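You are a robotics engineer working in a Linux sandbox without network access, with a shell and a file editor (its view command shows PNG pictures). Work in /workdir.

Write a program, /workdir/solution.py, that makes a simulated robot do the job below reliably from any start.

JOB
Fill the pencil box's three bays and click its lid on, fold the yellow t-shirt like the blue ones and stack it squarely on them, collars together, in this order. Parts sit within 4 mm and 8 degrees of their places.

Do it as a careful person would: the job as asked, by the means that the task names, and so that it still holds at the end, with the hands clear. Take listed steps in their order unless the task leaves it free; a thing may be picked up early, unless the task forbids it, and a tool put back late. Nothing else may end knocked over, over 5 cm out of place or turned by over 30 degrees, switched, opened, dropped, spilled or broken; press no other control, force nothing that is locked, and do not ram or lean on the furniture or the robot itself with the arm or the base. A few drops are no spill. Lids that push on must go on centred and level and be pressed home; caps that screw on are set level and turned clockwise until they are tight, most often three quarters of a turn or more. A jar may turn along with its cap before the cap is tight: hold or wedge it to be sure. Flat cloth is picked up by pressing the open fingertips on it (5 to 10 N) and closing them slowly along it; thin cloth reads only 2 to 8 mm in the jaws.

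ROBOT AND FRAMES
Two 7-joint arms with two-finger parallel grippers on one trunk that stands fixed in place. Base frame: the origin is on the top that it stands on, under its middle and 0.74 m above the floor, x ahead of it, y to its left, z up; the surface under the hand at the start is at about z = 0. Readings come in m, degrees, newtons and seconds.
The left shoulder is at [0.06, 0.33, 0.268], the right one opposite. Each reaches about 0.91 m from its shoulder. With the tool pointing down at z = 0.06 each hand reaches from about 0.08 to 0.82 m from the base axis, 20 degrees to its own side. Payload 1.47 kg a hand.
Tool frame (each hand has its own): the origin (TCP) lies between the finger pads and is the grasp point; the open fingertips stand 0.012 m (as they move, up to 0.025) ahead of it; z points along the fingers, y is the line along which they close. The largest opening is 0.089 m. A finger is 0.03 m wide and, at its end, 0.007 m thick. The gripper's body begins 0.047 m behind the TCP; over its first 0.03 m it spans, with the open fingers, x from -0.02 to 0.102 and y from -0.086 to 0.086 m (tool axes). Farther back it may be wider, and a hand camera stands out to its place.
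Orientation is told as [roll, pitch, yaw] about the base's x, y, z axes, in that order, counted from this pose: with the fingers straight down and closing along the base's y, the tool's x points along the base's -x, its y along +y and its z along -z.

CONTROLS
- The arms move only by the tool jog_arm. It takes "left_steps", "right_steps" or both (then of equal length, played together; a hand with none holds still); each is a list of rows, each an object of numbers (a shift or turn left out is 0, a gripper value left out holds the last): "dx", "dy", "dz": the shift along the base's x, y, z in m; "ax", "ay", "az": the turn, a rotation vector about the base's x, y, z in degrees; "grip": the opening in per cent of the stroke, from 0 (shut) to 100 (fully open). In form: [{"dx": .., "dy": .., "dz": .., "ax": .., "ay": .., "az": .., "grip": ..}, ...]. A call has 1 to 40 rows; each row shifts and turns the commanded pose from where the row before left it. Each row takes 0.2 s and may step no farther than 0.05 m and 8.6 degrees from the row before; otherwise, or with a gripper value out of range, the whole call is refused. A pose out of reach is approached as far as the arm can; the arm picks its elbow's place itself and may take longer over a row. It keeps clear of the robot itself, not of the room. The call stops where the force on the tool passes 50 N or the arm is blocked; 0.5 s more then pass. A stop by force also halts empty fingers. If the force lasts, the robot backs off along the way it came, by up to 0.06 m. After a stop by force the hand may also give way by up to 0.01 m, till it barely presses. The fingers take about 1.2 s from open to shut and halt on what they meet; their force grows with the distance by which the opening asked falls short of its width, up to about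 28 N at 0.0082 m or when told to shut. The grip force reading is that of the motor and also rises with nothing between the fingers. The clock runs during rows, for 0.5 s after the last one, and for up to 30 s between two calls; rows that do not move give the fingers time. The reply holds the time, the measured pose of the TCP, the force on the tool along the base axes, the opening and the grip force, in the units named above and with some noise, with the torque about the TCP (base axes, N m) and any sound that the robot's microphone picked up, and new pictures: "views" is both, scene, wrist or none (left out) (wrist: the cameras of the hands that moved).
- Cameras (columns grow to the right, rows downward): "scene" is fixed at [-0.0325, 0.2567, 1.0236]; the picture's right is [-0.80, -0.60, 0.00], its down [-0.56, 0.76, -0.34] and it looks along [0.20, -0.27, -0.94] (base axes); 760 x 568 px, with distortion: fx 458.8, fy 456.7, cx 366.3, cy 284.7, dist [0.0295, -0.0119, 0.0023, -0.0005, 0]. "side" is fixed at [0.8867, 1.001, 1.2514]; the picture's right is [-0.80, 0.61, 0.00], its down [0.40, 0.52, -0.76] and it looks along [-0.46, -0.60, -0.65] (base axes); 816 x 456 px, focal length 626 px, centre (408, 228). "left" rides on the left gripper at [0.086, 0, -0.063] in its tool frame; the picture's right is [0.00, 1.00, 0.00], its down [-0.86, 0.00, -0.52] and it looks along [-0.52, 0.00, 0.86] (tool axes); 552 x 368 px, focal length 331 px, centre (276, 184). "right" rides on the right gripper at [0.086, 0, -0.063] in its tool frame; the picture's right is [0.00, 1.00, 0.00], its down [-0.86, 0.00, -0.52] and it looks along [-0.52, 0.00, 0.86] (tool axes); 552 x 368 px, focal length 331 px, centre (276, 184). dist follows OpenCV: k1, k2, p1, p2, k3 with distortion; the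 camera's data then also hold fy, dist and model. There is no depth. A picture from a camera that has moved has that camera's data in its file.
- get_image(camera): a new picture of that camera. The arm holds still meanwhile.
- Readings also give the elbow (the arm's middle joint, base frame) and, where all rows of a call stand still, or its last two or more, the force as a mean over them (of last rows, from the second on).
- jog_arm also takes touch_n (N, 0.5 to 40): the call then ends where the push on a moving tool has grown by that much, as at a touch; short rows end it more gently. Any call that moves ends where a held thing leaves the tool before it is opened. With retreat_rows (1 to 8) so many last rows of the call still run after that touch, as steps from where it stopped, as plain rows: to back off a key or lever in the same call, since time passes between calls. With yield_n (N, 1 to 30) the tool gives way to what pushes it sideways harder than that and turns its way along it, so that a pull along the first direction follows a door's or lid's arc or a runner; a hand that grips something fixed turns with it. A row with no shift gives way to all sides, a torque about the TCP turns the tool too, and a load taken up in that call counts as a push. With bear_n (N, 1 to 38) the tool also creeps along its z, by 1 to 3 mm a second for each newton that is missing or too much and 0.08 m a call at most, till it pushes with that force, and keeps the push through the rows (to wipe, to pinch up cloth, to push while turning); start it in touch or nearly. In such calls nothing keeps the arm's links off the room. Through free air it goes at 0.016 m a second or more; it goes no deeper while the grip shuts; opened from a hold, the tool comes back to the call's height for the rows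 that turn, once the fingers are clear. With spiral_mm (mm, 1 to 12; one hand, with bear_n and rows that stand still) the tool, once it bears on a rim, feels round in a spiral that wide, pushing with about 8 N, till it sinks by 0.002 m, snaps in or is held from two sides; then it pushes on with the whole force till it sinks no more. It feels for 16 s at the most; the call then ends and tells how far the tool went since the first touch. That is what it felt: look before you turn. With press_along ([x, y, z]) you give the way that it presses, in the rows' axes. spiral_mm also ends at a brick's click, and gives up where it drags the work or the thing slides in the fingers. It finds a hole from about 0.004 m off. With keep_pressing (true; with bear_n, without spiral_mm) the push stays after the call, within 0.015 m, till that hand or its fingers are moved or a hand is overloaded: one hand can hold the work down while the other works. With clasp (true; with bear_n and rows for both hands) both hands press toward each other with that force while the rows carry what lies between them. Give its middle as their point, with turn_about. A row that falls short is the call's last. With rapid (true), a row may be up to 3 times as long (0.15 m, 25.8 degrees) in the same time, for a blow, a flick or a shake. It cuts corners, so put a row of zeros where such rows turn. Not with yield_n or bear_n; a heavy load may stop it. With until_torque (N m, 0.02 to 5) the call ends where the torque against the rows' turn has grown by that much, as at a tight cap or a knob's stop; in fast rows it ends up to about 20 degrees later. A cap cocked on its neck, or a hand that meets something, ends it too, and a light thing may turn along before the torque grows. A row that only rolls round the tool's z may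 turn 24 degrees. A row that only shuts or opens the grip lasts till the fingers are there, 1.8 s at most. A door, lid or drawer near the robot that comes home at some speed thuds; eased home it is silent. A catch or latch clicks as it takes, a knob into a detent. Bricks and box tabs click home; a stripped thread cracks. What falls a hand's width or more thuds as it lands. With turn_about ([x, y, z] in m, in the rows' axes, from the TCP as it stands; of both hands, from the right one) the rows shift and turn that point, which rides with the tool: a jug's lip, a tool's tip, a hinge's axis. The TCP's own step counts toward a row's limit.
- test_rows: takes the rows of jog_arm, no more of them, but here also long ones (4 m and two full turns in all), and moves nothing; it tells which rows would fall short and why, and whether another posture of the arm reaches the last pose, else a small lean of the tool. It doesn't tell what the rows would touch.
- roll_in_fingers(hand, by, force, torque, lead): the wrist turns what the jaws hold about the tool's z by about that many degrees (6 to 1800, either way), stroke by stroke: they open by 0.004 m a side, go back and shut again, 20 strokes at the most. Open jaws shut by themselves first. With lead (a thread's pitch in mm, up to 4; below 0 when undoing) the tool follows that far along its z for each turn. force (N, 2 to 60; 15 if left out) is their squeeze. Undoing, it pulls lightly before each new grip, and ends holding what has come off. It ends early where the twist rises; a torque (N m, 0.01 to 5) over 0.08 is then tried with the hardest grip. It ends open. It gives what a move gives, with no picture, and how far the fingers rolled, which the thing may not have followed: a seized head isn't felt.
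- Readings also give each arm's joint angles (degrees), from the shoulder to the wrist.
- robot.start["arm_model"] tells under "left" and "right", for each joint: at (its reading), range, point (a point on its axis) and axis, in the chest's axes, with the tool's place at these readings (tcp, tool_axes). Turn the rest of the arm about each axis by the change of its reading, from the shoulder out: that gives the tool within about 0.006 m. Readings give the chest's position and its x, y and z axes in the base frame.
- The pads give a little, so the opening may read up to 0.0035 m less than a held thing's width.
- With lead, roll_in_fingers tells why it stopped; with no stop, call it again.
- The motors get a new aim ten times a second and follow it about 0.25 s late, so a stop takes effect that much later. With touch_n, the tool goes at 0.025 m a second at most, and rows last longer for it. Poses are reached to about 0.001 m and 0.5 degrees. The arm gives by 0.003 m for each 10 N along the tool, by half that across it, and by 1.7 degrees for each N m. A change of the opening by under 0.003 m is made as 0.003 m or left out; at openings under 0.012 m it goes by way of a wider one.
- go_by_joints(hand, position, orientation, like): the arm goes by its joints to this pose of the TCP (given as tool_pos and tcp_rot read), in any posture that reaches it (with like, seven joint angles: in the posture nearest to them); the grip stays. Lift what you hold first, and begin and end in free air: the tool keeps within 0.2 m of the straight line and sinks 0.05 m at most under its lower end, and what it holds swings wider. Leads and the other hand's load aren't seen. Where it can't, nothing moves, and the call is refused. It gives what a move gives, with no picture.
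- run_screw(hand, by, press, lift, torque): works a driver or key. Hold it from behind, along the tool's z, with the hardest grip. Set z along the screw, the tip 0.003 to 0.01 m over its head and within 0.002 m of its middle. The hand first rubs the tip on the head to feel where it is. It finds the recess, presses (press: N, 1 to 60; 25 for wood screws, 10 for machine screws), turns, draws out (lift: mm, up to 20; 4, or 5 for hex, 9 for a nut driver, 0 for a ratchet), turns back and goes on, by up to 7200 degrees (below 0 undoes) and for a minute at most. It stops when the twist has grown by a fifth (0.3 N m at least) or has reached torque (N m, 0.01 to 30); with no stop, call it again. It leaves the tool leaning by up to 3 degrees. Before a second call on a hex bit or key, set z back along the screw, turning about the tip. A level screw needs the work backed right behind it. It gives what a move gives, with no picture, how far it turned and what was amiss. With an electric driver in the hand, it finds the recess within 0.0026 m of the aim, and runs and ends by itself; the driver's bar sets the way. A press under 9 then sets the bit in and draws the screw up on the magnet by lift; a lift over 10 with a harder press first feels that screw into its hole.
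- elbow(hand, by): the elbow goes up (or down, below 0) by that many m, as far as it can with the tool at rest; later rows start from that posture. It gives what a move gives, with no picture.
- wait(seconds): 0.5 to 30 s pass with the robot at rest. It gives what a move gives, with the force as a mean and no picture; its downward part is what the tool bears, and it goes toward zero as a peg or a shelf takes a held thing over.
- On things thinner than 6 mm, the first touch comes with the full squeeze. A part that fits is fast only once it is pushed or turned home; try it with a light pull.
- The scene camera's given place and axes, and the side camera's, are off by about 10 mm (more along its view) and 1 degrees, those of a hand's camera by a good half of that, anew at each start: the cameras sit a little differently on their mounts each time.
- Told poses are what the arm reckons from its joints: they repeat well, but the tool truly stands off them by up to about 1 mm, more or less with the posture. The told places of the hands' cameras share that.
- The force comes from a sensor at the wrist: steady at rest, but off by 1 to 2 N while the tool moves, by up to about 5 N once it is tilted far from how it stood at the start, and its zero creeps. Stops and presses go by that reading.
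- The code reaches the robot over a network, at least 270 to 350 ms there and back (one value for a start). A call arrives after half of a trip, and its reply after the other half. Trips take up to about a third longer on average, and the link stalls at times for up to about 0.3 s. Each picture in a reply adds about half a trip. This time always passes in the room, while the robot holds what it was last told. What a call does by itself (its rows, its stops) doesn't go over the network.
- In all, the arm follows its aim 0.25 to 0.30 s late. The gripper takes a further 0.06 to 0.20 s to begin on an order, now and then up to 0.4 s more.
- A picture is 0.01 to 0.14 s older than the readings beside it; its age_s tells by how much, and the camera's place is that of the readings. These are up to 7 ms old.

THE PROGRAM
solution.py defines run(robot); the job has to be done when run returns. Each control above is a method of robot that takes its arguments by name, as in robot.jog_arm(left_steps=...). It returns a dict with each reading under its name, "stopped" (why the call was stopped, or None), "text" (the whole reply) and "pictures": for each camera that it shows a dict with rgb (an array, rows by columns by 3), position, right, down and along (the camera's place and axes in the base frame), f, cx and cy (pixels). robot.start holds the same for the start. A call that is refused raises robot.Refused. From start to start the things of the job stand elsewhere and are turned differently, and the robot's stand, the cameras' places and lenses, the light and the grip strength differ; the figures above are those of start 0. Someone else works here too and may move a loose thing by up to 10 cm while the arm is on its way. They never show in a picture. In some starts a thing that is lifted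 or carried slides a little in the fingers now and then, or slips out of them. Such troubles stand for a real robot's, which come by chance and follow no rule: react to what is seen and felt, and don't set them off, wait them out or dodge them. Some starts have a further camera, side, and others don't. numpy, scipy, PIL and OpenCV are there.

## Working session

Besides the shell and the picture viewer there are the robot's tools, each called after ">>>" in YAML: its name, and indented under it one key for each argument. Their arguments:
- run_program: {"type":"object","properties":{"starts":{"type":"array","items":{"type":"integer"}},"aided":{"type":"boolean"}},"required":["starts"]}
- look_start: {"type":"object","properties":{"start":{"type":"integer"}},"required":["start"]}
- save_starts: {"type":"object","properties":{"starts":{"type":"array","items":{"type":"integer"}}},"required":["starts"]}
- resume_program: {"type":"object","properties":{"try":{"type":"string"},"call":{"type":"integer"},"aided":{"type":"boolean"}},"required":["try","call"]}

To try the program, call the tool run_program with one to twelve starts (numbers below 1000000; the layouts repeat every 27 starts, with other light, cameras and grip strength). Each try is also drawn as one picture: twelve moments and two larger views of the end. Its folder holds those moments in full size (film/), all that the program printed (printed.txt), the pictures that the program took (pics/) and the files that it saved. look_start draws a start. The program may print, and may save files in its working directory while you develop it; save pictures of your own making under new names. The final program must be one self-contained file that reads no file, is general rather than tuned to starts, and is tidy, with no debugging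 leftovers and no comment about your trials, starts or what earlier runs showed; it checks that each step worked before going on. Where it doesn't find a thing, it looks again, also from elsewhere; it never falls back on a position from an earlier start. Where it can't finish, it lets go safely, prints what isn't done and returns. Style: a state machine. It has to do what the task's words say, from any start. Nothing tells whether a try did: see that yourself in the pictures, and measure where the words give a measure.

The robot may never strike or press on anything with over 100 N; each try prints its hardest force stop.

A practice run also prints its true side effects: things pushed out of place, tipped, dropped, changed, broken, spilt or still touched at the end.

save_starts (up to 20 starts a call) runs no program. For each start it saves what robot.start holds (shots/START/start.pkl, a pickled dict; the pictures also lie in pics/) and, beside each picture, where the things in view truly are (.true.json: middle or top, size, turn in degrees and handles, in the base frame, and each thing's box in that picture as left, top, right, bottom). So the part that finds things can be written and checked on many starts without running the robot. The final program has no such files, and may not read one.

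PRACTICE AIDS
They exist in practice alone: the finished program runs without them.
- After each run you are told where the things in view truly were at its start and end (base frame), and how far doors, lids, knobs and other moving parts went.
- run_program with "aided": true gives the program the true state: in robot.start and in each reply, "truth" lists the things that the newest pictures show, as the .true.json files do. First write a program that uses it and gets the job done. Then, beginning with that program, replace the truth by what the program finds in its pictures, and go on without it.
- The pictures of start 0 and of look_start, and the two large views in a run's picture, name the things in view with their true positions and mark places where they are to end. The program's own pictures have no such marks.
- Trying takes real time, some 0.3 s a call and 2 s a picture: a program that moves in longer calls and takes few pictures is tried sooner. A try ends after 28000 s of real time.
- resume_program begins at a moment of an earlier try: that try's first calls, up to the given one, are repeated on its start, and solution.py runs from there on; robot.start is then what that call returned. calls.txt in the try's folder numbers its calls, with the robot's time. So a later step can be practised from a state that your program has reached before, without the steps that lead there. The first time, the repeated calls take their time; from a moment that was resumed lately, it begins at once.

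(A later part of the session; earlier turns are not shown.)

>>> run_program:
  starts: [26,53,80,107,134,161,188,215,242,13,17,1]
  aided: true

```text
start 26: the program ran to its end; ended at 42 s after 16 calls; force stops 0; side effects: none; picture: runs/007_start26/film.png
truly, at the start (base frame, m): pencil box middle [0.293, 0.501, 0.007], turned -150.0 degrees; flat highlighter middle [0.204, 0.523, 0.008], turned 40.0 degrees; small glue stick middle [0.438, 0.446, 0.016], turned -135.0 degrees; school eraser middle [0.6, 0.401, 0.008], turned 77.0 degrees; pencil box lid middle [0.456, 0.378, 0.019], turned -135.0 degrees; yellow t-shirt middle [0.208, 0.117, 0.032], its own corners (two of the hem, then the upper outer ends) [[0.156, 0.177, 0.001], [0.207, 0.125, 0.001], [0.159, 0.018, 0.001], [0.236, 0.207, 0.001]], the middle of its top edge [0.24, 0.036, 0.005], 20% lying open
truly, at the end (base frame, m): pencil box middle [0.293, 0.501, 0.007], turned -150.0 degrees; flat highlighter middle [0.204, 0.523, 0.008], turned 40.0 degrees; small glue stick middle [0.438, 0.446, 0.016], turned -135.0 degrees; school eraser middle [0.6, 0.401, 0.008], turned 77.0 degrees; pencil box lid middle [0.456, 0.378, 0.019], turned -135.0 degrees; yellow t-shirt middle [0.611, 0.069, 0.007], its own corners (two of the hem, then the upper outer ends) [[0.625, 0.311, 0.002], [0.381, 0.124, 0.002], [0.475, -0.13, 0.001], [0.801, 0.083, 0.011]], the middle of its top edge [0.587, 0.097, 0.002], 66% lying open

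start 53: the program ran to its end; ended at 41 s after 15 calls; force stops 0; side effects: none; picture: runs/007_start53/film.png
truly, at the start (base frame, m): pencil box middle [0.293, 0.501, 0.007], turned -150.0 degrees; flat highlighter middle [0.204, 0.523, 0.008], turned 40.0 degrees; small glue stick middle [0.438, 0.446, 0.016], turned -135.0 degrees; school eraser middle [0.6, 0.401, 0.008], turned 77.0 degrees; pencil box lid middle [0.456, 0.378, 0.019], turned -135.0 degrees; yellow t-shirt middle [0.208, 0.117, 0.032], its own corners (two of the hem, then the upper outer ends) [[0.156, 0.177, 0.001], [0.207, 0.125, 0.001], [0.159, 0.018, 0.001], [0.236, 0.207, 0.001]], the middle of its top edge [0.24, 0.036, 0.005], 20% lying open; school things board middle [0.421, 0.414, 0.006], turned -135.0 degrees
truly, at the end (base frame, m): pencil box middle [0.293, 0.501, 0.007], turned -150.0 degrees; flat highlighter middle [0.204, 0.523, 0.008], turned 40.0 degrees; small glue stick middle [0.438, 0.446, 0.016], turned -135.0 degrees; school eraser middle [0.6, 0.401, 0.008], turned 77.0 degrees; pencil box lid middle [0.456, 0.378, 0.019], turned -135.0 degrees; yellow t-shirt middle [0.647, 0.113, 0.007], its own corners (two of the hem, then the upper outer ends) [[0.603, 0.338, 0.002], [0.415, 0.09, 0.008], [0.554, -0.105, 0.001], [0.807, 0.172, 0.011]], the middle of its top edge [0.612, 0.143, 0.003], 62% lying open

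start 80: the program ran to its end; ended at 48 s after 13 calls; force stops 0; side effects: none; picture: runs/007_start80/film.png
truly, at the start (base frame, m): pencil box middle [0.293, 0.501, 0.007], turned -150.0 degrees; flat highlighter middle [0.204, 0.523, 0.008], turned 40.0 degrees; small glue stick middle [0.438, 0.446, 0.016], turned -135.0 degrees; school eraser middle [0.6, 0.401, 0.008], turned 77.0 degrees; pencil box lid middle [0.456, 0.378, 0.019], turned -135.0 degrees; yellow t-shirt middle [0.208, 0.117, 0.032], its own corners (two of the hem, then the upper outer ends) [[0.156, 0.177, 0.001], [0.207, 0.125, 0.001], [0.159, 0.018, 0.001], [0.236, 0.207, 0.001]], the middle of its top edge [0.24, 0.036, 0.005], 20% lying open; school things board middle [0.421, 0.414, 0.006], turned -135.0 degrees
truly, at the end (base frame, m): pencil box middle [0.293, 0.501, 0.007], turned -150.0 degrees; flat highlighter middle [0.204, 0.523, 0.008], turned 40.0 degrees; small glue stick middle [0.438, 0.446, 0.016], turned -135.0 degrees; school eraser middle [0.6, 0.401, 0.008], turned 77.0 degrees; pencil box lid middle [0.456, 0.378, 0.019], turned -135.0 degrees; yellow t-shirt middle [0.616, 0.087, 0.008], its own corners (two of the hem, then the upper outer ends) [[0.608, 0.321, 0.002], [0.4, 0.118, 0.003], [0.495, -0.113, 0.001], [0.797, 0.138, 0.014]], the middle of its top edge [0.59, 0.116, 0.002], 63% lying open

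start 107: the program ran to its end; ended at 37 s after 13 calls; force stops 0; side effects: none; picture: runs/007_start107/film.png
truly, at the start (base frame, m): pencil box middle [0.293, 0.501, 0.007], turned -150.0 degrees; flat highlighter middle [0.204, 0.523, 0.008], turned 40.0 degrees; small glue stick middle [0.438, 0.446, 0.016], turned -135.0 degrees; school eraser middle [0.6, 0.401, 0.008], turned 77.0 degrees; pencil box lid middle [0.456, 0.378, 0.019], turned -135.0 degrees; yellow t-shirt middle [0.208, 0.117, 0.032], its own corners (two of the hem, then the upper outer ends) [[0.156, 0.177, 0.001], [0.207, 0.125, 0.001], [0.159, 0.018, 0.001], [0.236, 0.207, 0.001]], the middle of its top edge [0.24, 0.036, 0.005], 20% lying open
truly, at the end (base frame, m): pencil box middle [0.293, 0.501, 0.007], turned -150.0 degrees; flat highlighter middle [0.204, 0.523, 0.008], turned 40.0 degrees; small glue stick middle [0.438, 0.446, 0.016], turned -135.0 degrees; school eraser middle [0.6, 0.401, 0.008], turned 77.0 degrees; pencil box lid middle [0.456, 0.378, 0.019], turned -135.0 degrees; yellow t-shirt middle [0.658, 0.118, 0.008], its own corners (two of the hem, then the upper outer ends) [[0.607, 0.341, 0.002], [0.42, 0.099, 0.002], [0.572, -0.103, 0.001], [0.822, 0.174, 0.012]], the middle of its top edge [0.627, 0.139, 0.002], 62% lying open

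start 134: the program ran to its end; ended at 40 s after 13 calls; force stops 0; side effects: none; picture: runs/007_start134/film.png
truly, at the start (base frame, m): pencil box middle [0.293, 0.501, 0.007], turned -150.0 degrees; flat highlighter middle [0.204, 0.523, 0.008], turned 40.0 degrees; small glue stick middle [0.438, 0.446, 0.016], turned -135.0 degrees; school eraser middle [0.6, 0.401, 0.008], turned 77.0 degrees; pencil box lid middle [0.456, 0.378, 0.019], turned -135.0 degrees; yellow t-shirt middle [0.208, 0.117, 0.032], its own corners (two of the hem, then the upper outer ends) [[0.156, 0.177, 0.001], [0.207, 0.125, 0.001], [0.159, 0.018, 0.001], [0.236, 0.207, 0.001]], the middle of its top edge [0.24, 0.036, 0.005], 20% lying open
truly, at the end (base frame, m): pencil box middle [0.293, 0.501, 0.007], turned -150.0 degrees; flat highlighter middle [0.204, 0.523, 0.008], turned 40.0 degrees; small glue stick middle [0.438, 0.446, 0.016], turned -135.0 degrees; school eraser middle [0.6, 0.401, 0.008], turned 77.0 degrees; pencil box lid middle [0.456, 0.378, 0.019], turned -135.0 degrees; yellow t-shirt middle [0.623, 0.061, 0.007], its own corners (two of the hem, then the upper outer ends) [[0.628, 0.304, 0.002], [0.387, 0.099, 0.007], [0.506, -0.128, 0.001], [0.835, 0.102, 0.001]], the middle of its top edge [0.599, 0.088, 0.002], 66% lying open

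start 161: the program ran to its end; ended at 41 s after 12 calls; force stops 0; side effects: none; picture: runs/007_start161/film.png
truly, at the start (base frame, m): pencil box middle [0.293, 0.501, 0.007], turned -150.0 degrees; flat highlighter middle [0.204, 0.523, 0.008], turned 40.0 degrees; small glue stick middle [0.438, 0.446, 0.016], turned -135.0 degrees; school eraser middle [0.6, 0.401, 0.008], turned 77.0 degrees; pencil box lid middle [0.456, 0.378, 0.019], turned -135.0 degrees; yellow t-shirt middle [0.208, 0.117, 0.032], its own corners (two of the hem, then the upper outer ends) [[0.156, 0.177, 0.001], [0.207, 0.125, 0.001], [0.159, 0.018, 0.001], [0.236, 0.207, 0.001]], the middle of its top edge [0.24, 0.036, 0.005], 20% lying open; school things board middle [0.421, 0.414, 0.006], turned -135.0 degrees
truly, at the end (base frame, m): pencil box middle [0.293, 0.501, 0.007], turned -150.0 degrees; flat highlighter middle [0.204, 0.523, 0.008], turned 40.0 degrees; small glue stick middle [0.438, 0.446, 0.016], turned -135.0 degrees; school eraser middle [0.6, 0.401, 0.008], turned 77.0 degrees; pencil box lid middle [0.456, 0.378, 0.019], turned -135.0 degrees; yellow t-shirt middle [0.635, 0.069, 0.008], its own corners (two of the hem, then the upper outer ends) [[0.649, 0.301, 0.002], [0.403, 0.106, 0.004], [0.489, -0.117, 0.001], [0.85, 0.122, 0.004]], the middle of its top edge [0.61, 0.097, 0.002], 65% lying open

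start 188: the program ran to its end; ended at 40 s after 11 calls; force stops 0; side effects: none; picture: runs/007_start188/film.png
truly, at the start (base frame, m): pencil box middle [0.293, 0.501, 0.007], turned -150.0 degrees; flat highlighter middle [0.204, 0.523, 0.008], turned 40.0 degrees; small glue stick middle [0.438, 0.446, 0.016], turned -135.0 degrees; school eraser middle [0.6, 0.401, 0.008], turned 77.0 degrees; pencil box lid middle [0.456, 0.378, 0.019], turned -135.0 degrees; yellow t-shirt middle [0.208, 0.117, 0.032], its own corners (two of the hem, then the upper outer ends) [[0.156, 0.177, 0.001], [0.207, 0.125, 0.001], [0.159, 0.018, 0.001], [0.236, 0.207, 0.001]], the middle of its top edge [0.24, 0.036, 0.005], 20% lying open
truly, at the end (base frame, m): pencil box middle [0.293, 0.501, 0.007], turned -150.0 degrees; flat highlighter middle [0.204, 0.523, 0.008], turned 40.0 degrees; small glue stick middle [0.438, 0.446, 0.016], turned -135.0 degrees; school eraser middle [0.6, 0.401, 0.008], turned 77.0 degrees; pencil box lid middle [0.456, 0.378, 0.019], turned -135.0 degrees; yellow t-shirt middle [0.622, 0.059, 0.007], its own corners (two of the hem, then the upper outer ends) [[0.633, 0.294, 0.002], [0.389, 0.1, 0.006], [0.491, -0.136, 0.001], [0.818, 0.102, 0.001]], the middle of its top edge [0.589, 0.092, 0.002], 65% lying open

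start 215: the program ran to its end; ended at 39 s after 12 calls; force stops 0; side effects: none; picture: runs/007_start215/film.png
truly, at the start (base frame, m): pencil box middle [0.293, 0.501, 0.007], turned -150.0 degrees; flat highlighter middle [0.204, 0.523, 0.008], turned 40.0 degrees; small glue stick middle [0.438, 0.446, 0.016], turned -135.0 degrees; school eraser middle [0.6, 0.401, 0.008], turned 77.0 degrees; pencil box lid middle [0.456, 0.378, 0.019], turned -135.0 degrees; yellow t-shirt middle [0.208, 0.117, 0.032], its own corners (two of the hem, then the upper outer ends) [[0.156, 0.177, 0.001], [0.207, 0.125, 0.001], [0.159, 0.018, 0.001], [0.236, 0.207, 0.001]], the middle of its top edge [0.24, 0.036, 0.005], 20% lying open; school things board middle [0.421, 0.414, 0.006], turned -135.0 degrees
truly, at the end (base frame, m): pencil box middle [0.293, 0.501, 0.007], turned -150.0 degrees; flat highlighter middle [0.204, 0.523, 0.008], turned 40.0 degrees; small glue stick middle [0.438, 0.446, 0.016], turned -135.0 degrees; school eraser middle [0.6, 0.401, 0.008], turned 77.0 degrees; pencil box lid middle [0.456, 0.378, 0.019], turned -135.0 degrees; yellow t-shirt middle [0.626, 0.091, 0.007], its own corners (two of the hem, then the upper outer ends) [[0.605, 0.323, 0.002], [0.408, 0.11, 0.006], [0.494, -0.109, 0.001], [0.807, 0.145, 0.013]], the middle of its top edge [0.6, 0.118, 0.002], 64% lying open

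start 242: the program ran to its end; ended at 37 s after 11 calls; force stops 0; side effects: none; picture: runs/007_start242/film.png
truly, at the start (base frame, m): pencil box middle [0.293, 0.501, 0.007], turned -150.0 degrees; flat highlighter middle [0.204, 0.523, 0.008], turned 40.0 degrees; small glue stick middle [0.438, 0.446, 0.016], turned -135.0 degrees; school eraser middle [0.6, 0.401, 0.008], turned 77.0 degrees; pencil box lid middle [0.456, 0.378, 0.019], turned -135.0 degrees; yellow t-shirt middle [0.208, 0.117, 0.032], its own corners (two of the hem, then the upper outer ends) [[0.156, 0.177, 0.001], [0.207, 0.125, 0.001], [0.159, 0.018, 0.001], [0.236, 0.207, 0.001]], the middle of its top edge [0.24, 0.036, 0.005], 20% lying open
truly, at the end (base frame, m): pencil box middle [0.293, 0.501, 0.007], turned -150.0 degrees; flat highlighter middle [0.204, 0.523, 0.008], turned 40.0 degrees; small glue stick middle [0.438, 0.446, 0.016], turned -135.0 degrees; school eraser middle [0.6, 0.401, 0.008], turned 77.0 degrees; pencil box lid middle [0.456, 0.378, 0.019], turned -135.0 degrees; yellow t-shirt middle [0.623, 0.058, 0.007], its own corners (two of the hem, then the upper outer ends) [[0.625, 0.297, 0.002], [0.385, 0.097, 0.009], [0.492, -0.129, 0.005], [0.837, 0.077, 0.004]], the middle of its top edge [0.607, 0.085, 0.002], 66% lying open

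start 13: the program ran to its end; ended at 84 s after 54 calls; force stops 0; side effects: none; picture: runs/007_start13/film.png
truly, at the start (base frame, m): pencil box middle [0.199, 0.456, 0.007], turned -115.0 degrees; flat highlighter middle [0.308, 0.385, 0.014], turned -135.0 degrees; small glue stick middle [0.368, 0.375, 0.016], turned -135.0 degrees; school eraser middle [0.346, 0.17, 0.008], turned -163.0 degrees; pencil box lid middle [0.385, 0.308, 0.019], turned -135.0 degrees; yellow t-shirt middle [0.135, 0.065, 0.032], its own corners (two of the hem, then the upper outer ends) [[0.088, 0.13, 0.001], [0.134, 0.073, 0.001], [0.078, -0.029, 0.001], [0.17, 0.153, 0.001]], the middle of its top edge [0.161, -0.018, 0.005], 21% lying open; school things board middle [0.35, 0.343, 0.006], turned -135.0 degrees
truly, at the end (base frame, m): pencil box middle [0.199, 0.456, 0.007], turned -115.0 degrees; flat highlighter middle [0.308, 0.385, 0.014], turned -135.0 degrees; small glue stick middle [0.368, 0.375, 0.016], turned -135.0 degrees; school eraser middle [0.346, 0.17, 0.008], turned -163.0 degrees; pencil box lid middle [0.385, 0.308, 0.019], turned -135.0 degrees; yellow t-shirt middle [0.135, 0.065, 0.032], its own corners (two of the hem, then the upper outer ends) [[0.088, 0.13, 0.001], [0.134, 0.073, 0.001], [0.078, -0.029, 0.001], [0.17, 0.153, 0.001]], the middle of its top edge [0.161, -0.018, 0.005], 21% lying open; school things board middle [0.35, 0.343, 0.006], turned -135.0 degrees

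start 17: the program ran to its end; ended at 226 s after 313 calls; force stops 0; side effects: none; picture: runs/007_start17/film.png
truly, at the start (base frame, m): pencil box middle [0.198, 0.426, 0.007], turned -118.0 degrees; flat highlighter middle [0.316, 0.381, 0.014], turned -135.0 degrees; small glue stick middle [0.376, 0.37, 0.016], turned -135.0 degrees; school eraser middle [0.256, 0.218, 0.008], turned 39.0 degrees; pencil box lid middle [0.393, 0.303, 0.019], turned -135.0 degrees; yellow t-shirt middle [0.131, 0.034, 0.032], its own corners (two of the hem, then the upper outer ends) [[0.067, 0.081, 0.001], [0.128, 0.041, 0.001], [0.105, -0.073, 0.001], [0.138, 0.128, 0.001]], the middle of its top edge [0.18, -0.037, 0.005], 20% lying open; school things board middle [0.358, 0.339, 0.006], turned -135.0 degrees
truly, at the end (base frame, m): pencil box middle [0.198, 0.426, 0.007], turned -118.0 degrees; flat highlighter middle [0.316, 0.381, 0.014], turned -135.0 degrees; small glue stick middle [0.376, 0.37, 0.016], turned -135.0 degrees; school eraser middle [0.256, 0.218, 0.008], turned 39.0 degrees; pencil box lid middle [0.393, 0.303, 0.019], turned -135.0 degrees; yellow t-shirt middle [0.131, 0.034, 0.032], its own corners (two of the hem, then the upper outer ends) [[0.067, 0.081, 0.001], [0.128, 0.041, 0.001], [0.105, -0.073, 0.001], [0.138, 0.128, 0.001]], the middle of its top edge [0.18, -0.037, 0.005], 20% lying open; folded t-shirt middle [-0.255, -0.115, 0.037], turned -122.0 degrees; folded t-shirt middle [-0.239, -0.114, 0.016], turned -125.0 degrees; shirt board middle [-0.249, -0.114, 0.003], turned -124.0 degrees; school things board middle [0.358, 0.339, 0.006], turned -135.0 degrees

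start 1: the program ran to its end; ended at 256 s after 325 calls; force stops 0; side effects: none; picture: runs/007_start1/film.png
truly, at the start (base frame, m): pencil box middle [0.292, 0.092, 0.007], turned 159.0 degrees; flat highlighter middle [0.244, -0.025, 0.014], turned 135.0 degrees; small glue stick middle [0.234, -0.085, 0.016], turned 135.0 degrees; school eraser middle [0.393, -0.113, 0.008], turned -132.0 degrees; pencil box lid middle [0.166, -0.102, 0.019], turned 135.0 degrees; yellow t-shirt middle [-0.073, 0.165, 0.032], its own corners (two of the hem, then the upper outer ends) [[-0.01, 0.213, 0.001], [-0.065, 0.166, 0.001], [-0.169, 0.219, 0.001], [0.015, 0.132, 0.001]], the middle of its top edge [-0.155, 0.137, 0.005], 21% lying open; school things board middle [0.202, -0.067, 0.006], turned 135.0 degrees
truly, at the end (base frame, m): pencil box middle [0.292, 0.092, 0.007], turned 159.0 degrees; flat highlighter middle [0.244, -0.025, 0.014], turned 135.0 degrees; small glue stick middle [0.234, -0.085, 0.016], turned 135.0 degrees; school eraser middle [0.393, -0.113, 0.008], turned -132.0 degrees; pencil box lid middle [0.166, -0.102, 0.019], turned 135.0 degrees; yellow t-shirt middle [-0.073, 0.165, 0.032], its own corners (two of the hem, then the upper outer ends) [[-0.01, 0.213, 0.001], [-0.065, 0.166, 0.001], [-0.169, 0.219, 0.001], [0.015, 0.132, 0.001]], the middle of its top edge [-0.155, 0.137, 0.005], 21% lying open; school things board middle [0.202, -0.067, 0.006], turned 135.0 degrees
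```

```bash
cd /workdir; for s in 26 107 188 242; do echo == $s; cut -c1-230 runs/007_start$s/log.txt; done; ls runs/007_start26/pics; grep TOUCH runs/007_start13/log.txt
```

```text
== 26
turn -0.39852244566642003 [-0.11017069 -0.02197387] [0.09391263 0.02002613]
plan time 3.1153318881988525
plans [('left', np.float64(0.52), [20, 20, 20, 0, 0, 0, 0, 20, 20]), ('right', np.float64(1.96), [34, 34, 34, 0, 0, 0, 0, 20, 20])]
  #1 go_by_joints real 2.1 (6) t=2.9  ('r', [0.405, -0.0411, 0.3501], [0.0, -0.2, -0.1], 0.0888)
  #2 jog_arm real 1.5 (7) t=4.7  ('l', [0.0687, 0.7309, 0.3726], [-0.2, 0.1, 0.0], 0.0403)
  #3 go_by_joints real 2.0 (9) t=7.0  ('l', [0.3455, 0.4524, 0.266], [-0.2, -0.1, 0.0], 0.0403)
  #4 go_by_joints real 2.9 (12) t=9.2  ('l', [0.2228, 0.2153, 0.1569], [-0.3, -0.2, 0.3], 0.0403)
  #5 jog_arm real 1.1 (13) t=10.9  ('r', [0.405, -0.0406, 0.35], [0.0, -0.1, -0.1], 0.0397)
  #6 go_by_joints real 2.2 (15) t=13.1  ('r', [0.2172, -0.0243, 0.1031], [-0.4, 0.5, -0.6], 0.0397)
  #7 go_by_joints real 2.2 (18) t=14.7  ('r', [0.188, 0.0035, 0.1567], [-0.3, 0.6, -0.6], 0.0397)
  #8 jog_arm real 5.6 (23) t=16.3  ('l', [0.2238, 0.2151, 0.0372], [-0.4, -0.2, 0.6], 0.0403) ('r', [0.1868, 0.0036, 0.0373], [-0.4, 0.7, -0.4], 0.0397)
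  #9 jog_arm real 12.5 (36) t=17.8 stopped in row 3 (left hand): the force on the tool changed by as much as was asked; the c ('l', [0.2244, 0.2147, 0.0313], [-0.1, -0.3, 3.0], 0.0403)
  #10 jog_arm real 14.0 (50) t=19.3 stopped in row 3 (right hand): the force on the tool changed by as much as was asked; the  ('r', [0.1863, 0.0038, 0.0295], [-0.4, 0.6, -0.5], 0.0397)
  #11 jog_arm real 132.8 (182) t=29.6  ('l', [0.5693, 0.4201, 0.4041], [-0.9, -0.9, -0.5], 0.0048) ('r', [0.273, 0.1224, 0.4037], [1.1, 0.8, -0.2], 0.004)
    shirt {'centre': [0.434, 0.284, 0.296], 'top_z': 0.399, 'own_corners': [[0.54, 0.386, 0.121], [0.338, 0.186, 0.109], [0.264, 0.111, 0.356], [0.552, 0.4, 0.381]], 'lies_open': 0.15, 'neck': [0.438, 0.277, 0.258]}
  #12 jog_arm real 60.3 (243) t=34.9  ('l', [0.8092, 0.1901, 0.1065], [0.6, 0.2, 0.0], 0.04) ('r', [0.5028, -0.1179, 0.1061], [0.3, -0.5, 0.3], 0.04)
  #13 go_by_joints real 6.9 (250) t=36.9  ('r', [0.3698, -0.2171, 0.1999], [0.0, 0.0, -0.2], 0.04)
  #14 go_by_joints real 2.3 (252) t=39.5  ('l', [0.4922, 0.1579, 0.4629], [0.9, 0.4, 0.0], 0.04)
  #15 jog_arm real 1.6 (254) t=41.4  ('l', [0.4929, 0.1579, 0.4629], [1.0, 0.5, 0.3], 0.0888)
  #16 get_image real 2.9 (257) t=None 
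    shirt {'centre': [0.611, 0.069, 0.007], 'top_z': 0.037, 'own_corners': [[0.625, 0.311, 0.002], [0.381, 0.124, 0.002], [0.475, -0.13, 0.001], [0.801, 0.083, 0.011]], 'lies_open': 0.66, 'neck': [0.587, 0.097, 0.002]}
== 107
turn -0.39852244566642003 [-0.11017069 -0.02197387] [0.09391263 0.02002613]
plan time 3.160060405731201
plans [('left', np.float64(0.52), [20, 20, 20, 0, 0, 0, 0, 20, 20]), ('right', np.float64(1.96), [34, 34, 34, 0, 0, 0, 0, 20, 20])]
  #1 jog_arm real 2.8 (6) t=3.2  ('l', [0.0685, 0.7303, 0.3336], [0.0, 0.1, 0.0], 0.04)
  #2 go_by_joints real 2.6 (9) t=5.6  ('l', [0.3404, 0.4526, 0.2468], [-0.1, 0.1, 0.0], 0.04)
  #3 go_by_joints real 2.4 (11) t=7.7  ('l', [0.2224, 0.215, 0.157], [0.1, 0.0, -0.5], 0.04)
  #4 jog_arm real 1.6 (13) t=9.6  ('r', [0.4631, 0.0115, 0.2709], [0.0, 0.0, 0.1], 0.04)
  #5 go_by_joints real 2.4 (15) t=12.1  ('r', [0.1996, -0.0225, 0.1758], [-0.1, 0.8, -0.2], 0.04)
  #6 go_by_joints real 2.0 (17) t=13.6  ('r', [0.1875, 0.0027, 0.1571], [0.1, -0.1, 0.4], 0.04)
  #7 jog_arm real 68.9 (86) t=21.0  ('l', [0.2246, 0.2136, 0.0316], [-1.0, -1.0, 9.6], 0.006) ('r', [0.1882, 0.0055, 0.0305], [0.3, 1.4, 4.5], 0.0048)
  #8 jog_arm real 59.9 (146) t=24.6  ('l', [0.5757, 0.4266, 0.4034], [-2.9, -3.3, -0.6], 0.0048) ('r', [0.2671, 0.1166, 0.4048], [3.0, 3.6, -0.6], 0.0048)
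    shirt {'centre': [0.433, 0.282, 0.305], 'top_z': 0.399, 'own_corners': [[0.538, 0.373, 0.129], [0.336, 0.18, 0.125], [0.263, 0.105, 0.356], [0.559, 0.406, 0.381]], 'lies_open': 0.14, 'neck': [0.438, 0.274, 0.268]}
  #9 jog_arm real 69.8 (216) t=30.1  ('l', [0.8164, 0.1975, 0.1063], [-0.3, -0.1, -0.7], 0.0396) ('r', [0.4963, -0.1244, 0.1064], [0.0, 0.0, 0.2], 0.0396)
  #10 go_by_joints real 2.9 (219) t=32.2  ('r', [0.37, -0.2174, 0.1997], [-0.3, 0.2, -0.2], 0.0396)
  #11 go_by_joints real 2.2 (221) t=34.8  ('l', [0.4924, 0.1585, 0.4642], [0.0, 0.3, -0.1], 0.0396)
  #12 jog_arm real 1.7 (223) t=36.6  ('l', [0.4925, 0.1577, 0.4628], [0.1, 0.2, -0.2], 0.0883)
  #13 get_image real 1.8 (225) t=None 
    shirt {'centre': [0.658, 0.118, 0.008], 'top_z': 0.038, 'own_corners': [[0.607, 0.341, 0.002], [0.42, 0.099, 0.002], [0.572, -0.103, 0.001], [0.822, 0.174, 0.012]], 'lies_open': 0.62, 'neck': [0.627, 0.139, 0.002]}
== 188
turn -0.39852244566642003 [-0.11017069 -0.02197387] [0.09391263 0.02002613]
plan time 0.6500351428985596
plans [('right', np.float64(0.67), [0, 0, 0, 0, 0, 0, 20, 39, 39]), ('left', np.float64(0.96), [20, 20, 20, 0, 0, 0, 20, 39, 39])]
  #1 jog_arm real 1.9 (3) t=2.4  ('r', [0.3875, 0.0559, 0.3357], [0.0, 0.1, 0.0], 0.0405)
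  #2 go_by_joints real 4.8 (7) t=7.5  ('r', [0.1867, 0.0063, 0.1538], [0.3, 0.0, 0.1], 0.0405)
  #3 jog_arm real 3.2 (11) t=9.9  ('l', [0.0686, 0.7306, 0.3052], [-0.1, 0.0, 0.1], 0.0401)
  #4 go_by_joints real 2.1 (13) t=12.6  ('l', [0.3205, 0.446, 0.2584], [-0.1, -0.1, 0.1], 0.0401)
  #5 go_by_joints real 3.1 (16) t=15.3  ('l', [0.2214, 0.2098, 0.1571], [0.0, 0.1, 0.1], 0.0401)
  #6 jog_arm real 135.2 (151) t=25.8  ('l', [0.5685, 0.4206, 0.4039], [-3.1, -3.3, -0.5], 0.004) ('r', [0.2732, 0.1248, 0.4047], [3.4, 3.5, -0.3], 0.0029)
    shirt {'centre': [0.436, 0.286, 0.301], 'top_z': 0.396, 'own_corners': [[0.534, 0.385, 0.13], [0.325, 0.197, 0.127], [0.265, 0.119, 0.368], [0.598, 0.424, 0.358]], 'lies_open': 0.16, 'neck': [0.434, 0.274, 0.257]}
  #7 jog_arm real 60.8 (212) t=31.2  ('l', [0.7998, 0.1749, 0.1061], [-0.1, 0.1, -0.4], 0.0395) ('r', [0.5061, -0.1154, 0.1097], [0.5, 0.0, 0.4], 0.0401)
  #8 go_by_joints real 7.8 (220) t=33.5  ('r', [0.3128, -0.1177, 0.2002], [0.5, 0.4, 0.4], 0.0401)
  #9 go_by_joints real 3.7 (223) t=36.8  ('l', [0.4922, 0.157, 0.4632], [0.1, 0.1, 0.1], 0.0395)
  #10 jog_arm real 4.1 (228) t=39.5  ('l', [0.4927, 0.1579, 0.4632], [0.1, 0.1, 0.0], 0.0887)
  #11 get_image real 1.2 (229) t=None 
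    shirt {'centre': [0.622, 0.059, 0.007], 'top_z': 0.035, 'own_corners': [[0.633, 0.294, 0.002], [0.389, 0.1, 0.006], [0.491, -0.136, 0.001], [0.818, 0.102, 0.001]], 'lies_open': 0.65, 'neck': [0.589, 0.092, 0.002]}
== 242
turn -0.39852244566642003 [-0.11017069 -0.02197387] [0.09391263 0.02002613]
plan time 1.8494844436645508
plans [('right', np.float64(0.67), [0, 0, 0, 0, 0, 0, 20, 39, 39]), ('left', np.float64(0.96), [20, 20, 20, 0, 0, 0, 20, 39, 39])]
  #1 jog_arm real 2.5 (5) t=2.6  ('r', [0.3887, 0.0493, 0.3128], [0.0, 0.0, 0.0], 0.0405)
  #2 go_by_joints real 4.2 (9) t=7.6  ('r', [0.1867, 0.0069, 0.154], [-0.1, 0.0, 0.0], 0.0405)
  #3 jog_arm real 2.2 (11) t=9.4  ('l', [0.0676, 0.7304, 0.3217], [0.0, -0.1, -0.1], 0.0396)
  #4 go_by_joints real 1.3 (12) t=11.2  ('l', [0.3222, 0.441, 0.2675], [-0.1, -0.2, 0.1], 0.0396)
  #5 go_by_joints real 1.4 (14) t=13.2  ('l', [0.2213, 0.2098, 0.1563], [0.3, -0.2, 0.2], 0.0396)
  #6 jog_arm real 152.9 (167) t=24.4  ('l', [0.5686, 0.4194, 0.4049], [-3.8, -3.9, -0.2], 0.0039) ('r', [0.2733, 0.1237, 0.4051], [3.4, 4.1, -0.4], 0.0045)
    shirt {'centre': [0.438, 0.288, 0.304], 'top_z': 0.395, 'own_corners': [[0.53, 0.392, 0.132], [0.325, 0.195, 0.13], [0.262, 0.123, 0.359], [0.59, 0.404, 0.374]], 'lies_open': 0.17, 'neck': [0.438, 0.284, 0.27]}
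  #7 jog_arm real 75.8 (242) t=29.9  ('l', [0.8011, 0.1746, 0.1086], [0.0, -0.1, 0.0], 0.0399) ('r', [0.5052, -0.1155, 0.109], [-0.1, 0.0, -0.2], 0.0399)
  #8 go_by_joints real 4.1 (247) t=32.0  ('r', [0.313, -0.1176, 0.2006], [0.2, 0.2, -0.3], 0.0399)
  #9 go_by_joints real 2.5 (249) t=34.6  ('l', [0.4922, 0.1581, 0.4631], [0.0, -0.1, -0.2], 0.0399)
  #10 jog_arm real 2.0 (251) t=36.4  ('l', [0.4925, 0.1581, 0.4629], [0.2, -0.2, 0.0], 0.0888)
  #11 get_image real 3.0 (254) t=None 
    shirt {'centre': [0.623, 0.058, 0.007], 'top_z': 0.032, 'own_corners': [[0.625, 0.297, 0.002], [0.385, 0.097, 0.009], [0.492, -0.129, 0.005], [0.837, 0.077, 0.004]], 'lies_open': 0.66, 'neck': [0.607, 0.085, 0.002]}
000_left.json
000_left.png
000_right.json
000_right.png
000_scene.json
000_scene.png
000_side.json
000_side.png
014_left.json
014_left.png
014_right.json
014_right.png
014_scene.json
014_scene.png
021_left.json
021_left.png
TOUCH left -35 0 tipz 0.0017 [0.  0.4 0.7]
TOUCH left -35 0.035 tipz 0.0019 [0.1 0.7 0.6]
TOUCH right 0 0 tipz 0.0006 [-0.2 -0.5  0.9]
TOUCH right 0 0.02 tipz 0.0017 [-0.1 -0.1  0.9]
TOUCH right 0 0.035 tipz 0.0008 [-0.3 -0.5  1. ]
TOUCH right 0 0.05 tipz -0.0009 [-0.2 -0.1  1.1]
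TOUCH right 0 0.065 tipz -0.0037 [-0.2 -0.1  1. ]
TOUCH right 0 0.089 tipz -0.0114 [-0.4 -0.1  1. ]
TOUCH right 20 0 tipz 0.0011 [0.1 0.3 1.1]
TOUCH right 20 0.035 tipz 0.0014 [-0.7  0.3  1.3]
TOUCH right -20 0 tipz 0.0010 [-0.6 -0.6  1.7]
TOUCH right -20 0.035 tipz 0.0011 [-0.6  0.   1.4]
TOUCH right -35 0 tipz 0.0014 [ 0.  -0.4  1.1]
TOUCH right -35 0.035 tipz 0.0014 [-0.5 -0.3  1.3]
```

```bash
cd /workdir && cat tools/m.py; f=""; for s in 26 53 80 107 134 161 188 215 242; do f="$f $(ls runs/007_start$s/pics/*_left.png | tail -1)"; done; python3 tools/m.py view/a.png 3 552 $f
```

```text
import sys,cv2,numpy as np,glob,os
# usage: m.py out cols width files...
out,cols,w=sys.argv[1],int(sys.argv[2]),int(sys.argv[3])
ims=[]
for f in sys.argv[4:]:
    im=cv2.imread(f); h=int(im.shape[0]*w/im.shape[1])
    im=cv2.resize(im,(w,h),interpolation=cv2.INTER_CUBIC if w>im.shape[1] else cv2.INTER_AREA)
    cv2.putText(im,os.path.basename(f)[:-4],(4,14),0,.5,(0,0,255),1); ims.append(im)
H=max(i.shape[0] for i in ims)
ims=[np.pad(i,((0,H-i.shape[0]),(0,0),(0,0))) for i in ims]
while len(ims)%cols: ims.append(ims[0]*0)
cv2.imwrite(out,np.vstack([np.hstack(ims[k:k+cols]) for k in range(0,len(ims),cols)]))
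```

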